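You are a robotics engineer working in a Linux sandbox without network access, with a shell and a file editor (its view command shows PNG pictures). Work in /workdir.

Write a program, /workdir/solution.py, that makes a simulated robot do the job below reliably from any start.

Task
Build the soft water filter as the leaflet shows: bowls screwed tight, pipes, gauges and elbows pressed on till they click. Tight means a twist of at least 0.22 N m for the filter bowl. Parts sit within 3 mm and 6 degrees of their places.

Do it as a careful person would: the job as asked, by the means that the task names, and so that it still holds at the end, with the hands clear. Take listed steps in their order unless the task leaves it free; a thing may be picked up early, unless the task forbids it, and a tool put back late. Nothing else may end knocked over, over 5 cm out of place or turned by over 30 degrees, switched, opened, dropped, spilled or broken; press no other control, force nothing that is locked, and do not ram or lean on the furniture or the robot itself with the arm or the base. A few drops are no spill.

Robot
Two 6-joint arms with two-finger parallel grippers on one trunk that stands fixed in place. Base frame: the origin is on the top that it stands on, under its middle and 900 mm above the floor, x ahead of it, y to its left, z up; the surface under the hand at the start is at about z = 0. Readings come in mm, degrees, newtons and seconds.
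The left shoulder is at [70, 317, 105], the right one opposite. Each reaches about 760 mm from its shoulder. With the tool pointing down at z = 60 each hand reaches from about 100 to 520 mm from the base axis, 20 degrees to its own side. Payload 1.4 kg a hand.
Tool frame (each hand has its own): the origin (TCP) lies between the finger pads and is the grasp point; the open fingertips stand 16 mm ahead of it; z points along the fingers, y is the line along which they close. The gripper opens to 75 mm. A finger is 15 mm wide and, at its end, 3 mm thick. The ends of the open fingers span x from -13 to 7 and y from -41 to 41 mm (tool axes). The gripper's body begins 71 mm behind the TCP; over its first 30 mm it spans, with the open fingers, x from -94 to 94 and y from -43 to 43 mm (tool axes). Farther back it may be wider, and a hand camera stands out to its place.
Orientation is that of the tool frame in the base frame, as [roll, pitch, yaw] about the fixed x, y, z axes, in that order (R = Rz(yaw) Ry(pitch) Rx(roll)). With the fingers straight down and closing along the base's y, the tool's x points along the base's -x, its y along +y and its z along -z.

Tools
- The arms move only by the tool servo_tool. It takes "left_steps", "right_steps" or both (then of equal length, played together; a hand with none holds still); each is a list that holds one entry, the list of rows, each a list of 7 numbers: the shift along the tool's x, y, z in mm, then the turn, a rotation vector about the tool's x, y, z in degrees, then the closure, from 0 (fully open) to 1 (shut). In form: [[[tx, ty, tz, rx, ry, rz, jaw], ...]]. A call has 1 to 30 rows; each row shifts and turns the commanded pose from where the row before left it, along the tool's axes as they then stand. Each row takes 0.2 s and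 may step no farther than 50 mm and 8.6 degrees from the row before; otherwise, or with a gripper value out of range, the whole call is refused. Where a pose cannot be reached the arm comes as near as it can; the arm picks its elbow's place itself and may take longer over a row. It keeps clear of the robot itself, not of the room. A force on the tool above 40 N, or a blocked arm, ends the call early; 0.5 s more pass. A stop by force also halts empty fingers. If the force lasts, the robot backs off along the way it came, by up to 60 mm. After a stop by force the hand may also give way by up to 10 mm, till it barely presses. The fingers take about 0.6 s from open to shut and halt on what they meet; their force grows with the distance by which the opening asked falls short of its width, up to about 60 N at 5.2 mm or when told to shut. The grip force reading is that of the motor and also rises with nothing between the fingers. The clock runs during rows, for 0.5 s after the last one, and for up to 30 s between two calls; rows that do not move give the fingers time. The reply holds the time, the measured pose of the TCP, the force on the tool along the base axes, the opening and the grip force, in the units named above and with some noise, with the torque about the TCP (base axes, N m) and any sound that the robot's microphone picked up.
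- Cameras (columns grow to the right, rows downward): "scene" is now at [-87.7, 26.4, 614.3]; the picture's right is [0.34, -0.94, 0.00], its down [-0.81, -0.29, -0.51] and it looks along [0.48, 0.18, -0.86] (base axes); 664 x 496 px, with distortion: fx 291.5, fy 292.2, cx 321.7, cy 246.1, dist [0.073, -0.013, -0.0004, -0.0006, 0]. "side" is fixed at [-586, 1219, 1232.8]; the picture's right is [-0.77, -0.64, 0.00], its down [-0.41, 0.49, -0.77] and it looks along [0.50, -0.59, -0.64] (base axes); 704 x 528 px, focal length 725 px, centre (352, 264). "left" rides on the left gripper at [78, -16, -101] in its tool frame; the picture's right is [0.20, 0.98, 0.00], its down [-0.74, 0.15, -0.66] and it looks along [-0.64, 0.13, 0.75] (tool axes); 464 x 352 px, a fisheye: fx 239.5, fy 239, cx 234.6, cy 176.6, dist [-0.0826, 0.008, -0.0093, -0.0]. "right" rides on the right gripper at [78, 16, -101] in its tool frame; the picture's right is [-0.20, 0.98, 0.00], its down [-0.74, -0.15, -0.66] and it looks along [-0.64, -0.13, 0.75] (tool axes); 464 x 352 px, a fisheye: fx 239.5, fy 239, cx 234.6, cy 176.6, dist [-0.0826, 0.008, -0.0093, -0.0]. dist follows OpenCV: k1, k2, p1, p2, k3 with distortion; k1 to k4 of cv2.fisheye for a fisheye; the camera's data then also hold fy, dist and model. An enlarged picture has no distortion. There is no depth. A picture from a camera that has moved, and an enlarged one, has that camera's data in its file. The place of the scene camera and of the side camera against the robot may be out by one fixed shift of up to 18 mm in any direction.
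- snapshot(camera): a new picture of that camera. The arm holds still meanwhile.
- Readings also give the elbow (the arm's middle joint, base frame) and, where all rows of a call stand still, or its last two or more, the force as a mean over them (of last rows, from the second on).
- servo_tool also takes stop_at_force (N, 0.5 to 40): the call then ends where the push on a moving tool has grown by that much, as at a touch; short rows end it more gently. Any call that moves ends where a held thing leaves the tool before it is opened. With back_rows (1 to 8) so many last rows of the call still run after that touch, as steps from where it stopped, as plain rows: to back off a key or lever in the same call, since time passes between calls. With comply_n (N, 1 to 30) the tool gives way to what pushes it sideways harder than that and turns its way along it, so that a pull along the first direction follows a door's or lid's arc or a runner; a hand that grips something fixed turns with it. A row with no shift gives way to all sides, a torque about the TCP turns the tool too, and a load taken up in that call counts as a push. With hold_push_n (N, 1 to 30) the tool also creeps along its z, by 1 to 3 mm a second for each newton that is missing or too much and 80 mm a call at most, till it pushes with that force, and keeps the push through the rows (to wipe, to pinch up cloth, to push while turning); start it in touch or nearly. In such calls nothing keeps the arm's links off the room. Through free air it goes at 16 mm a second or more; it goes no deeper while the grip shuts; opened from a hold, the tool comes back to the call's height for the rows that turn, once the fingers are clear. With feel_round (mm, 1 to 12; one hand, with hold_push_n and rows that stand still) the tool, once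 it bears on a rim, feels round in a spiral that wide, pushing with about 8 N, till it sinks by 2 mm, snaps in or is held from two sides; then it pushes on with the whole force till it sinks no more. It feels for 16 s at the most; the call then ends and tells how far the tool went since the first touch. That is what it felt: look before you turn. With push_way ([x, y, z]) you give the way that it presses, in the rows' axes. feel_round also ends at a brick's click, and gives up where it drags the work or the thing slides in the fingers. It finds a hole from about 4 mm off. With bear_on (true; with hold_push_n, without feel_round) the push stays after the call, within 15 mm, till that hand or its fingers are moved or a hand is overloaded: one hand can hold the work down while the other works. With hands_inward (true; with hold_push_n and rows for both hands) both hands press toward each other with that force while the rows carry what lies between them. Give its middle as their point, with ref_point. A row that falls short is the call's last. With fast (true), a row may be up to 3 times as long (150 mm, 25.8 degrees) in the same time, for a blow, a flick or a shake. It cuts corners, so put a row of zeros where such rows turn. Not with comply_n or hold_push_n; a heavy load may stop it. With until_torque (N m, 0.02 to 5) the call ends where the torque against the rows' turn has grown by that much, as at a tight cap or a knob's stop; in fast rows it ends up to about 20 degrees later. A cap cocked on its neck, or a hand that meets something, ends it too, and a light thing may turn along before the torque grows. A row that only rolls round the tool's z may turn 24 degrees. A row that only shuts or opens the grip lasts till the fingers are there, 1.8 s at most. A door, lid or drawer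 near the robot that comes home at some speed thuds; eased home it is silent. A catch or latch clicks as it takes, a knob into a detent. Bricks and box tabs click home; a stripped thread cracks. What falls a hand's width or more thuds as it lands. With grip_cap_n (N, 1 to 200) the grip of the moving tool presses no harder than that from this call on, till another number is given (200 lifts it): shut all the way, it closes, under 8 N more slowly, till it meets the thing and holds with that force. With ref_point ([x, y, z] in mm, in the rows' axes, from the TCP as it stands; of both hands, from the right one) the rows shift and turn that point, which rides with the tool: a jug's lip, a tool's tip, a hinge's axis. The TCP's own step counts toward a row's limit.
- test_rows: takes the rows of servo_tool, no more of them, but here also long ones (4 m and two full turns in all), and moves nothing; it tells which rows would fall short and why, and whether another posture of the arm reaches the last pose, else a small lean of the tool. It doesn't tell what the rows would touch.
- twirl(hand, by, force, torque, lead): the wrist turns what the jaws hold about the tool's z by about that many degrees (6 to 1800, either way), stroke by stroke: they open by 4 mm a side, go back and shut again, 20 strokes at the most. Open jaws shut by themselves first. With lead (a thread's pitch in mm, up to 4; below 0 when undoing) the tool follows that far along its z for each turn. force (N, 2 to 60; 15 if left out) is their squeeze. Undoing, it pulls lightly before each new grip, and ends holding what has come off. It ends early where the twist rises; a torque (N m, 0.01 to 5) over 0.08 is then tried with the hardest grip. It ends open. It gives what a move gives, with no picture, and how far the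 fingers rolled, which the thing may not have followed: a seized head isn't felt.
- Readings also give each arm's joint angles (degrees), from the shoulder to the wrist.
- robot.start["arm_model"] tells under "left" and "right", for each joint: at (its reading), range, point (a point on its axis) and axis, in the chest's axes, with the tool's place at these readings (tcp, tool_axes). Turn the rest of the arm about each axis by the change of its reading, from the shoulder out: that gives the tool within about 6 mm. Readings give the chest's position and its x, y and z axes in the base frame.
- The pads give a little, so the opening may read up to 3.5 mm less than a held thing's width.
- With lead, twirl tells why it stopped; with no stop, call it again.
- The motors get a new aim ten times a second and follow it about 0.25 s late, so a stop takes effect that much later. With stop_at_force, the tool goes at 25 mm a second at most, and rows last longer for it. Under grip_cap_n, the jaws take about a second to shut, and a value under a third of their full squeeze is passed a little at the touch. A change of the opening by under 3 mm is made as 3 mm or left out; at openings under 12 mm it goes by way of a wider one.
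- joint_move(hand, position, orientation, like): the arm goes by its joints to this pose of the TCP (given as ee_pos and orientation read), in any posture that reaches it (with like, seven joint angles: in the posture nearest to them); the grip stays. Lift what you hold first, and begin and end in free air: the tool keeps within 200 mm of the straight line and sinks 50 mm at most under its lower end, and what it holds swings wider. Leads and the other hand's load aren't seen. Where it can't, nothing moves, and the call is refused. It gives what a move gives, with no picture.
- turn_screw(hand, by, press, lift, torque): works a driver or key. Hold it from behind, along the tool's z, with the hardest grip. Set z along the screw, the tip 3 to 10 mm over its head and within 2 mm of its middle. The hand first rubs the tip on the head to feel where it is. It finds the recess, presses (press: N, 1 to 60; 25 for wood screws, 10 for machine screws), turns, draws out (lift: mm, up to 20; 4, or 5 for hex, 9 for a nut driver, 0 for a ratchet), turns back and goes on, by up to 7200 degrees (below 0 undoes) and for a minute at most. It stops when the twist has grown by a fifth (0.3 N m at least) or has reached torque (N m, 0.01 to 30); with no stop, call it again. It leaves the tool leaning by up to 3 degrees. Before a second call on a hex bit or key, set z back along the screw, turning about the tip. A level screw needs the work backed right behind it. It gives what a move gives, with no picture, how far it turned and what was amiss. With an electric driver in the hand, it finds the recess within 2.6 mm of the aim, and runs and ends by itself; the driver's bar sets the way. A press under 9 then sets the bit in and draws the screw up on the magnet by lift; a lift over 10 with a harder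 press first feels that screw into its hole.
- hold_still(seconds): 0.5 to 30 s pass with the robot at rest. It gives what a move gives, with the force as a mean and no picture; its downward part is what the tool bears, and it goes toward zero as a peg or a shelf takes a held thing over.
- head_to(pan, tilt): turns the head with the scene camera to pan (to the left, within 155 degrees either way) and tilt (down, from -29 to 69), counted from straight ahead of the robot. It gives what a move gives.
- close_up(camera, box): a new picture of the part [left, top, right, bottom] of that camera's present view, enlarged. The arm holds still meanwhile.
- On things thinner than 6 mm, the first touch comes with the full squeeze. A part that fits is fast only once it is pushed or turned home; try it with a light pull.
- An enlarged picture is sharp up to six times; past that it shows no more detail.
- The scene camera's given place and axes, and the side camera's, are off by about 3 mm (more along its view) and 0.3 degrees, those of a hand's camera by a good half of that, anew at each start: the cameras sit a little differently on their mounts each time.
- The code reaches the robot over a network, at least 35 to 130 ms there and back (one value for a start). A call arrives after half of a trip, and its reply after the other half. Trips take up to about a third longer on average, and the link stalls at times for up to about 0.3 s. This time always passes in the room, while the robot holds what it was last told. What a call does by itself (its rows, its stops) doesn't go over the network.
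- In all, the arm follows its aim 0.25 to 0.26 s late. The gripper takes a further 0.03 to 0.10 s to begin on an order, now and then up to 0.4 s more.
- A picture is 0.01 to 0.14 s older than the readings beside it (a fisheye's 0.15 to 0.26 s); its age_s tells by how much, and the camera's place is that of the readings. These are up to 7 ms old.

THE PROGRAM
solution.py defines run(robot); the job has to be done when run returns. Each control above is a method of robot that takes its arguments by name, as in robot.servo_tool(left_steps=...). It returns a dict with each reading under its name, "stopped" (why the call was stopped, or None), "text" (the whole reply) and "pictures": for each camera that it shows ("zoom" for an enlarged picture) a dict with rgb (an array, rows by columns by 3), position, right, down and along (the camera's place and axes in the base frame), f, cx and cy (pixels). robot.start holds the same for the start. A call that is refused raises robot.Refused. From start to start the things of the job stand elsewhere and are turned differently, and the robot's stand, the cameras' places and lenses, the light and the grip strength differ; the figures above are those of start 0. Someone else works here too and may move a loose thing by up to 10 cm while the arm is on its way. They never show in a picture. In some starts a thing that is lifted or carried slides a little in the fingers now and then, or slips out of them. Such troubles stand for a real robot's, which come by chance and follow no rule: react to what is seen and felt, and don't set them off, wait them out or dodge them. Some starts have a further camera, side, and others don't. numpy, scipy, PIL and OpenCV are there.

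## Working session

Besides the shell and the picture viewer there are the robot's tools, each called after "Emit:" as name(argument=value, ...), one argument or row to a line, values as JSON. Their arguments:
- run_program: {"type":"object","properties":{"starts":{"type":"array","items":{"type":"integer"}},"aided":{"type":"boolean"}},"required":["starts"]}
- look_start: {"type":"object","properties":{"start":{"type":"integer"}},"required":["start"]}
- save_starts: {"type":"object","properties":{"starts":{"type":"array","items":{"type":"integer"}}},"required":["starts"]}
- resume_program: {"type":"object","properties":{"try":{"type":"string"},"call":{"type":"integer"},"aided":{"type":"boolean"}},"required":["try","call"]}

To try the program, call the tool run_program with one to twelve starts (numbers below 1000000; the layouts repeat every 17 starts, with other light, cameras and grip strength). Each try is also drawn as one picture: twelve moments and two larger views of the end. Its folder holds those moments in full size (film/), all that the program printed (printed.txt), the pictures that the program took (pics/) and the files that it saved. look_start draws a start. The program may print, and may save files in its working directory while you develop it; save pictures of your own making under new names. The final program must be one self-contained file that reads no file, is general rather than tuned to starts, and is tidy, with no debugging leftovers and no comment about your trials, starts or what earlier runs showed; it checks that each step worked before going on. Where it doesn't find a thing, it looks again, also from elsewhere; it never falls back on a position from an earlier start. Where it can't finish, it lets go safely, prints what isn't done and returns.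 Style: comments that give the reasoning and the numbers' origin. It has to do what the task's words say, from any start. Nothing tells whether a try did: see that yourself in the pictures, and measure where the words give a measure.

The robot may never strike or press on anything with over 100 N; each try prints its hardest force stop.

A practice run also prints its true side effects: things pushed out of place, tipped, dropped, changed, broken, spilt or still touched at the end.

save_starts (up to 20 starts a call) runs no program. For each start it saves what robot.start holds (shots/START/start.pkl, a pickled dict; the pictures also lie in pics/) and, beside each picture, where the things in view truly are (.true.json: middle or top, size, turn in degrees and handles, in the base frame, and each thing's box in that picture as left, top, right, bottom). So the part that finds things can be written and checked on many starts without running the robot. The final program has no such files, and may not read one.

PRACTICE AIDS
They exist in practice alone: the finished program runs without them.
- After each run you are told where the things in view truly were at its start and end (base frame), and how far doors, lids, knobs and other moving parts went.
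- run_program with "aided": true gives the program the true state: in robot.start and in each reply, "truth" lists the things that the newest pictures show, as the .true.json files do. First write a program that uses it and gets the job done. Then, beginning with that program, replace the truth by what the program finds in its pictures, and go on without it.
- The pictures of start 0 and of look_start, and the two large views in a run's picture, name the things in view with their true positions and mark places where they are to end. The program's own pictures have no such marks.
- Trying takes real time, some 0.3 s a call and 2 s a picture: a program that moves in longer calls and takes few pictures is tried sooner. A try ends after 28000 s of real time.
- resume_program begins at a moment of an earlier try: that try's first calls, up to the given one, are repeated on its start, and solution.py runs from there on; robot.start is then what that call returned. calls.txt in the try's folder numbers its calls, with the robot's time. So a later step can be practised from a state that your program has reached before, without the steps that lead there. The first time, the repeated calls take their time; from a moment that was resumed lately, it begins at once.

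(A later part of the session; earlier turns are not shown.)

```bash
cd /workdir && wc -l dev/src/* && cat dev/src/a_head.py dev/src/d_arm.py
```

```text
   93 dev/src/a_head.py
  297 dev/src/b_shapes.py
  276 dev/src/c_vision.py
  342 dev/src/d_arm.py
  223 dev/src/e_bench.py
  184 dev/src/f_plan.py
  446 dev/src/g_steps.py
 1861 total
"""Builds the soft water filter in the order of its leaflet.

Lengths are in mm, angles in degrees, forces in N and torques in N m.
"""
import itertools

import cv2
import numpy as np
from scipy.spatial import ConvexHull

# ---------------------------------------------------------------------------
# Poses (4 x 4 matrices)
# ---------------------------------------------------------------------------

X_AXIS, Y_AXIS, UP = np.eye(3)
RAD = np.pi / 180


def turn(vector):
    """The rotation matrix of a rotation vector."""
    return cv2.Rodrigues(np.asarray(vector, float) * RAD)[0]


def angle_vector(rotation):
    """The rotation vector of a rotation matrix."""
    return cv2.Rodrigues(np.ascontiguousarray(rotation))[0].ravel() / RAD


def pose(place=(0, 0, 0), rotation=None):
    result = np.eye(4)
    result[:3, 3] = place
    if rotation is not None:
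        result[:3, :3] = rotation
    return result


def inverse(frame):
    return pose(-frame[:3, :3].T @ frame[:3, 3], frame[:3, :3].T)


def apply(frame, points):
    return np.asarray(points, float) @ frame[:3, :3].T + frame[:3, 3]


def nudged(frame, step):
    """The frame shifted by step[:3] and turned about its origin by step[3:], in outer axes."""
    return pose(frame[:3, 3] + step[:3], turn(step[3:]) @ frame[:3, :3])


def difference(frame, start):
    """The step that nudges start into frame."""
    return np.r_[frame[:3, 3] - start[:3, 3], angle_vector(frame[:3, :3] @ start[:3, :3].T)]


def raised(frame, height):
    return pose(frame[:3, 3] + height * UP, frame[:3, :3])


def unit(vectors):
    return vectors / (np.linalg.norm(vectors, axis=-1, keepdims=True) + 1e-12)


def heading(vector):
    return np.arctan2(vector[1], vector[0]) / RAD


def tilt(frame):
    """The angle between the frame's z and the vertical."""
    return np.arccos(np.clip(frame[2, 2], -1, 1)) / RAD


def level(frame):
    """The frame with its tilt taken out."""
    return nudged(frame, np.r_[0, 0, 0, unit(np.cross(frame[:3, 2], UP)) * tilt(frame)])


def spun(frame, angle):
    """The frame turned about its own z."""
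    return frame @ pose(rotation=turn(angle * UP))


def lever(arm):
    """Carries a step of a rigid body from one point to another that lies `arm` away."""
    result = np.eye(6)
    result[:3, 3:] = np.cross(np.eye(3), arm).T * RAD
    return result


def spread(shift, height, lean, spin):
    """The covariance of a pose: sideways, upward, tilt and turn about the vertical."""
    return np.diag(np.square([shift, shift, height, lean, lean, spin], dtype=float))


# ---------------------------------------------------------------------------
# The arms
# ---------------------------------------------------------------------------

class Trouble(Exception):
    """A step did not go as meant; the caller may look again and repeat it."""


def hand_pose(place, yaw, pitch):
    """Fingers down, leaning by pitch toward the heading yaw; the camera is on the near side."""
    return pose(place, turn(yaw * UP) @ turn(-pitch * Y_AXIS) @ np.diag([-1., 1, -1]))


class Arm:
    """One arm: its kinematics, how its readings err, and its motion.

    The readings are up to 6 degrees off, so a Kalman filter learns from the hand camera's views
    of the block: six joint offsets, the sag of three joints, the place of the base, and a rest
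    that only holds near the posture in which it was seen.
    """

    JOINTS = [0, 1, 3, 4, 5, 6]  # the third of the seven readings is a placeholder
    OFFSETS, SAG, BASE, REST = slice(0, 6), slice(6, 9), slice(9, 15), slice(15, 24)
    PRIOR = np.array([1.5, 1.5, 1.5, 2.5, 2.5, 2.5, 0.15, 0.2, 1, 12, 12, 12, 0.4, 0.4, 0.1,
                      0.1, 0.1, 0.1, 0.15, 0.15, 0.15, 0.4, 0.4, 0.4])
    # From pressing on the block: N m per degree, and the degrees that friction holds a joint back.
    STIFFNESS = np.array([1.4, 1.4, 1.4, 0.175, 0.175, 0.175])
    FRICTION = np.array([0.18, 0.46, 0.5, 0.33, 0.3, 0.27])
    FULL_OPENING = 75.0

    def __init__(self, robot, side):
        self.robot, self.side = robot, side
        model, chest = robot.start["arm_model"][side], np.array(robot.start["chest position"])
        self.rest_joints = np.array(model["at"])[self.JOINTS]
        # The robot keeps each joint 1.5 degrees inside its range.
        self.limits = np.array(model["range"])[self.JOINTS] + (1.7, -1.7)
        self.limits[2, 0] = max(self.limits[2, 0], 20)  # a straighter elbow is hard to steer
        self.pivots = np.array(model["point"])[self.JOINTS] + chest
        self.axes = unit(np.array(model["axis"])[self.JOINTS])
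        left, _, right = np.linalg.svd(np.array(model["tool_axes"]).T)
        self.rest_tool = pose(model["tcp"] + chest, left @ right)
        self.base = self.pivots[0] * (1, 1, 0)
        self.lens = robot.start["pictures"][side]
        self.read_mount = self.mount = inverse(self.rest_tool) @ camera_pose(self.lens)
        self.errors, self.covariance = np.zeros(len(self.PRIOR)), np.diag(self.PRIOR ** 2)
        self.joints, self.lag = self.rest_joints, np.zeros(6)  # lag: commanded less read angles
        self.opening, self.balance, self.clicks = self.FULL_OPENING, np.ones(3), 0
        self.reading, self.parked = robot.start, False
        self.part = self.held = None  # what the fingers hold, and its pose in the tool's frame

    # ----- kinematics

    def chain(self, joints):
        """The tool's pose, and the joints' pivots and axes."""
        frame, pivots, axes = np.eye(4), [], []
        for pivot, axis, angle in zip(self.pivots, self.axes, joints - self.rest_joints):
            pivots.append(apply(frame, pivot))
            axes.append(frame[:3, :3] @ axis)
            rotation = turn(axis * angle)
            frame = frame @ pose(pivot - rotation @ pivot, rotation)
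        return frame @ self.rest_tool, np.array(pivots), np.array(axes)

    @staticmethod
    def jacobian(point, pivots, axes):
        return np.vstack([np.cross(axes, point - pivots).T * RAD, axes.T])

    def loads(self, joints):
        """Rough gravity torques; the filter learns their scale."""
        tool, pivots, axes = self.chain(joints)
        centres = np.array([pivots[1:3].mean(0), pivots[2:4].mean(0), pivots[3], pivots[4],
                            apply(tool, (-40, 0, -110))])
        weights = np.outer([0.009, 0.009, 0.004, 0.004, 0.007], -UP)  # N, scaled from mm to m
        return np.array([np.cross(centres[j - 1:] - pivots[j], weights[j - 1:]).sum(0) @ axes[j]
                         for j in (1, 2, 3)])

    def corrections(self, joints):
        """What to add to the read angles, and the frame in which the arm then stands."""
        rest, base = self.errors[self.REST], self.errors[self.BASE]
        angles = self.errors[self.OFFSETS] + rest[:6]
        angles[1:4] += self.errors[self.SAG] * self.loads(joints)
        return angles, nudged(pose(self.base), base + np.r_[rest[6:], 0, 0, 0]) @ pose(-self.base)

    def tool_at(self, joints):
        angles, stand = self.corrections(joints)
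        return stand @ self.chain(joints + angles)[0]

    @property
    def tool(self):
        """Where the tool truly is, as far as is known."""
        return self.tool_at(self.joints)

    def nearest(self, goal, seed=None, firmness=4.0, margin=0.0):
        """The readings within the joints' limits that bring the tool nearest to the goal.

        A degree of its turn counts as `firmness` mm.
        """
        if seed is None:  # a bent arm that faces the goal
            seed = np.array([0, 15, 90, 60, 90, 0.])
            facing = heading(self.chain(seed)[0][:3, 3] - self.base)
            seed[0] = (heading(goal[:3, 3] - self.base) - facing) * self.axes[0, 2]
        low, high = self.limits[:, 0] + margin, self.limits[:, 1] - margin
        joints, weights = seed.clip(low, high), np.repeat([1, firmness], 3)
        for _ in range(2):
            angles, stand = self.corrections(joints)
            aim = inverse(stand) @ goal
            for _ in range(15):
                tool, pivots, axes = self.chain(joints + angles)
                miss = difference(aim, tool) * weights
                slope = self.jacobian(tool[:3, 3], pivots, axes) * weights[:, None]
                for _ in range(3):
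                    step = np.linalg.solve(slope.T @ slope + 0.002 * np.eye(6), slope.T @ miss)
                    stuck = ((joints <= low) & (step < 0)) | ((joints >= high) & (step > 0))
                    if not stuck.any():
                        break
                    slope[:, stuck] = 0
                joints = (joints + step * 30 / max(30, np.abs(step).max())).clip(low, high)
                if np.abs(step).max() < 0.05:
                    break
        return joints

    def room(self, joints):
        """Degrees to the nearest joint limit."""
        return np.minimum(joints - self.limits[:, 0], self.limits[:, 1] - joints).min()

    def foot_gap(self, joints):
        """How far the hand is from where the robot stops it, lest it meet its own arm.

        By test_rows, the camera's body keeps 64 mm from the upper arm and stays over or beside
        the foot's plate, and the fingers keep 140 mm from the foot's axis.
        """
        tool, (_, shoulder, elbow, *_), _ = self.chain(joints)
        camera = apply(tool, self.read_mount[:3, 3] + (3, 0, -11))
        upward = unit(elbow - shoulder)
        beside = camera - shoulder - max(0, (camera - shoulder) @ upward) * upward
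        return min(np.linalg.norm(beside) - 64, max(np.linalg.norm((camera - self.base)[:2]) - 130, camera[2] - 70),
                   np.linalg.norm((tool[:3, 3] - self.base)[:2]) - 140)

    def solve(self, goal, seed=None):
        """The readings at which the tool is truly at the goal, or None."""
        joints = self.nearest(goal, seed)
        return joints if np.abs(difference(goal, self.tool_at(joints))).max() < 0.5 else None

    def stretch(self, joints, force, point):
        """How far to aim past the joints' angles to push down with a force at a point of the tool.

        Where the robot would refuse that aim, the push leans outward, by up to 12 degrees.
        """
        tool, pivots, axes = self.chain(joints)
        slope = self.jacobian(apply(tool, point), pivots, axes)[:3] * 1e-3 / RAD / self.STIFFNESS
        for lean in np.linspace(0, 0.21, 8):
            stretch = force * (lean * unit((tool[:3, 3] - self.base) * (1, 1, 0)) - UP) @ slope
            if not force or self.foot_gap(joints + stretch) > 10:
                break
        return stretch

    # ----- what the camera teaches

    def sensitivity(self, point):
        """How the hand's pose about a point depends on each error."""
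        angles, stand = self.corrections(self.joints)
        _, pivots, axes = self.chain(self.joints + angles)
        slope = self.jacobian(point, apply(stand, pivots), axes @ stand[:3, :3].T)
        return np.hstack([slope, slope[:, 1:4] * self.loads(self.joints), lever(point - self.base),
                          slope, np.eye(6)[:, :3]])

    def doubt(self, point):
        """The covariance of the hand's pose about a point."""
        slope = self.sensitivity(point)
        return slope @ self.covariance @ slope.T

    def slack(self, slide, swivel):
        """The covariance of what is held, which may slide and swivel between the pads."""
        tool = self.tool
        axes = lever((tool @ self.held)[:3, 3] - apply(tool, (0, 0, 10))) @ np.kron(np.eye(2), tool[:3, :3])
        return axes @ np.diag(np.square([slide, 0.6, slide, 1, swivel, 1 + swivel / 5])) @ axes.T

    def learn(self, fit, true_frame, leeway=0.0):
        """Corrects the errors by a fit of something whose pose is known to within a covariance."""
        slope = self.sensitivity(true_frame[:3, 3])
        doubt = slope @ self.covariance @ slope.T + leeway
        gain = self.covariance @ slope.T @ np.linalg.inv(doubt)
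        self.errors = self.errors + gain @ difference(true_frame, fit.frame)
        left = np.linalg.inv(np.linalg.inv(doubt) + fit.information)
        self.covariance = self.covariance - gain @ (doubt - left) @ gain.T

    def take_reading(self, tool, joints):
        """Sharpens joint readings (to 0.1 degree) by the tool's pose (to 0.1 mm)."""
        guess, pivots, axes = self.chain(joints)
        weights = np.array([0.5, 0.5, 0.5, 1, 1, 1])
        slope = self.jacobian(guess[:3, 3], pivots, axes) * weights[:, None]
        joints = joints + np.linalg.solve(slope.T @ slope + 0.3 * np.eye(6),
                                          slope.T @ (difference(tool, guess) * weights))
        moved = joints - self.joints
        keep = np.ones(len(self.errors))
        keep[self.REST] = np.exp(-np.abs(moved).max() / 15 - 0.02)
        self.errors = self.errors * keep
        self.covariance = self.covariance * np.outer(keep, keep) + np.diag((1 - keep ** 2) * self.PRIOR ** 2)
        self.joints, self.lag = joints, self.lag - moved

    def picture(self, points=None, border=0.0):
        """A picture from the hand: the whole view, or enlarged to just hold the points."""
        for _ in range(3):
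            before = self.tool
            picture = take_picture(self.robot, self.side, View(self.lens, before @ self.mount), points, border)
            self.take_reading(camera_pose(picture) @ inverse(self.read_mount), self.joints)
            # A picture is older than its reading, so it only counts once the arm has stopped creeping.
            if np.linalg.norm((self.tool - before)[:3, 3]) < 1.2:
                break
        return picture

    def views(self, pictures):
        return [View(picture, self.tool @ self.mount, self.balance) for picture in pictures]

    def find_mount(self):
        """Corrects the camera's given place, some 2 mm off, by the open fingers."""
        view = View(self.picture(apply(self.tool, FINGERTIPS.rows[:, :3]), 10), self.read_mount)
        fit = Fit([view], FINGERTIPS, np.eye(4), spread(2, 2.5, 0.05, 0.05))
        trace("  mount", fit.frame[:3, 3], fit)
        if fit.support > 0.6:
            self.mount = inverse(fit.frame) @ self.read_mount

    # ----- motion

    @property
    def width(self):
        return self.reading[self.side + "_width"]

    @property
    def twist(self):
        """The torque on the tool about the vertical."""
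        return self.reading[self.side + "_wrist_torque"][2]

    def felt_lag(self):
        """The lag that the force reading stands for, which the robot reckons from its soft joints."""
        tool, pivots, axes = self.chain(self.joints)
        wrench = np.r_[np.array(self.reading[self.side + "_force"]) * 1e-3 / RAD,
                       self.reading[self.side + "_wrist_torque"]]
        return -wrench @ self.jacobian(tool[:3, 3], pivots, axes) / self.STIFFNESS

    def send(self, rows, **options):
        try:
            reply = self.robot.servo_tool(**{self.side + "_steps": [rows]}, **options)
        except self.robot.Refused as refusal:
            self.lag = self.felt_lag()
            raise Trouble(f"the {self.side} arm refused a move: {refusal}")
        roll, pitch, yaw = reply[self.side + "_orientation"]
        rotation = turn(yaw * UP) @ turn(pitch * Y_AXIS) @ turn(roll * X_AXIS)
        self.reading = reply
        self.clicks += "snap" in reply["text"] or "click" in reply["text"]
        self.take_reading(pose(reply[self.side + "_ee_pos"], rotation),
                          np.array(reply[self.side + "_joint angles"])[self.JOINTS])
        trace("  lag", self.side, *self.lag, *self.felt_lag(), level=2)
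        if reply["stopped"] or "out of reach" in reply["text"]:
            self.lag = self.felt_lag()  # the robot has set its aim anew
            raise Trouble(f"the {self.side} arm was stopped: {reply['stopped'] or 'out of reach'}")

    def command(self, aims, pause=0):
        """Plays commanded joint angles, one set a row, and then rests for some rows."""
        closure = 1 - self.opening / self.FULL_OPENING
        aims = list(aims) + [aims[-1]] * pause
        for first in range(0, len(aims), 30):
            batch = [self.joints + self.lag] + aims[first:first + 30]
            frames = [self.chain(aim)[0] for aim in batch]
            steps = [inverse(before) @ after for before, after in zip(frames, frames[1:])]
            self.lag = batch[-1] - self.joints
            self.send([[*step[:3, 3].tolist(), *angle_vector(step[:3, :3]).tolist(), closure] for step in steps])

    def follow(self, path, speed=25.0, stretch=0.0, pause=2, free=False):
        """Moves along a list of joint readings, at most `speed` mm a row, easing in and out.

        Each joint is aimed past its goal by its friction, and by the stretch of a push.
        The pause lets the arm settle, since a picture is up to 0.26 s old.
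        free: nothing is touched on the way.
        """
        path = np.array([self.joints, *path])
        frames = [self.chain(joints)[0] for joints in path]
        steps = np.array([difference(after, before) for before, after in zip(frames, frames[1:])])
        sizes = np.maximum(np.linalg.norm(steps[:, :3], axis=1), 5 * np.linalg.norm(steps[:, 3:], axis=1))
        marks = np.r_[0, np.cumsum(sizes + 1e-6)]
        strain = self.lag - self.lag.clip(-self.FRICTION, self.FRICTION)
        count = int(np.ceil(1.5 * marks[-1] / speed + np.abs(stretch - strain).max() / 2))
        shares = np.linspace(0, 1, count + 1)
        shares = shares ** 2 * (3 - 2 * shares)
        goals = np.array([np.interp(shares * marks[-1], marks, column) for column in path.T]).T
        drag, aims = np.zeros(6), []
        for share, before, goal in zip(shares[1:], goals, goals[1:]):
            # A joint stops within 0.15 degrees of its goal, so one that is within 0.1 is left at rest.
            drag = (drag + (goal - before) / 0.1).clip(-1, 1)
            aims.append(goal + drag * self.FRICTION + (1 - share) * strain + share * stretch)
        self.command(np.clip(aims, self.limits[:, 0], self.limits[:, 1]), pause)
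        if free:
            # The lag is a sum over all rows so far, and drifts. In free air it is known: a joint
            # that has just slid lags by its friction, and one that sticks by no more.
            slid = (self.joints - path[0]) * drag > 0.1
            known = np.where(slid, np.sign(drag) * self.FRICTION, self.lag.clip(-self.FRICTION, self.FRICTION))
            self.lag = self.lag + np.where(slid, 0.2, 0.5) * (known - self.lag).clip(-1, 1)

    def line(self, goal):
        """Joint readings along the straight way to a pose, as far as the limits let the arm follow."""
        step = difference(goal, self.tool)
        count = int(max(np.linalg.norm(step[:3]) / 12, np.linalg.norm(step[3:]) / 5)) + 1
        path = [self.joints]
        for number in range(1, count + 1):
            path.append(self.nearest(nudged(self.tool, step * number / count), path[-1], 1, 0.7))
        return path[1:]

    def move(self, goal, speed=20.0, force=0.0, free=False):
        """One straight move, ending in a downward push along the axis of what is held."""
        path = self.line(goal)
        point = np.zeros(3) if self.held is None else self.held[:3, 3]
        self.follow(path, speed, self.stretch(path[-1], force, point), free=free)

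    def settle(self, goal, tolerance=0.7, tries=5):
        """Moves to a pose, and corrects till the mouth of what is held is over its place."""
        point = np.eye(4) if self.held is None else self.held
        for _ in range(tries):
            self.move(goal, 12, free=True)
            miss = difference(goal @ point, self.tool @ point)
            if np.linalg.norm(miss * (1, 1, 0.5, 0.4, 0.4, 0.4)) < tolerance:
                break
        if np.linalg.norm(miss[:3]) > 5:
            raise Trouble(f"the {self.side} hand does not get to its place")

    def set_fingers(self, opening, force=200):
        self.opening = float(np.clip(opening, 0, self.FULL_OPENING))
        row = [0.] * 6 + [1 - self.opening / self.FULL_OPENING]
        self.send([row] * 4, grip_cap_n=force)


def take_picture(robot, camera, whole, points=None, border=0.0):
    """A snapshot, or a close-up of the points and a border (mm); `whole` is the camera's view."""
    if points is None:
        return robot.snapshot(camera=camera)["pictures"][camera]
    pixels = whole.project(points)
    scale = whole.picture["f"] / np.linalg.norm(points - whole.frame[:3, 3], axis=1).min()
    low, high = pixels.min(0) - border * scale, pixels.max(0) + border * scale
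    half = np.maximum(high - low, whole.size.max() / 6) / 2  # no sharper beyond six times
    middle = ((low + high) / 2).clip(20, whole.size - 20)
    corners = np.r_[(middle - half).clip(min=0), (middle + half).clip(max=whole.size)]
    return robot.close_up(camera=camera, box=corners.round().astype(int).tolist())["pictures"]["zoom"]
```

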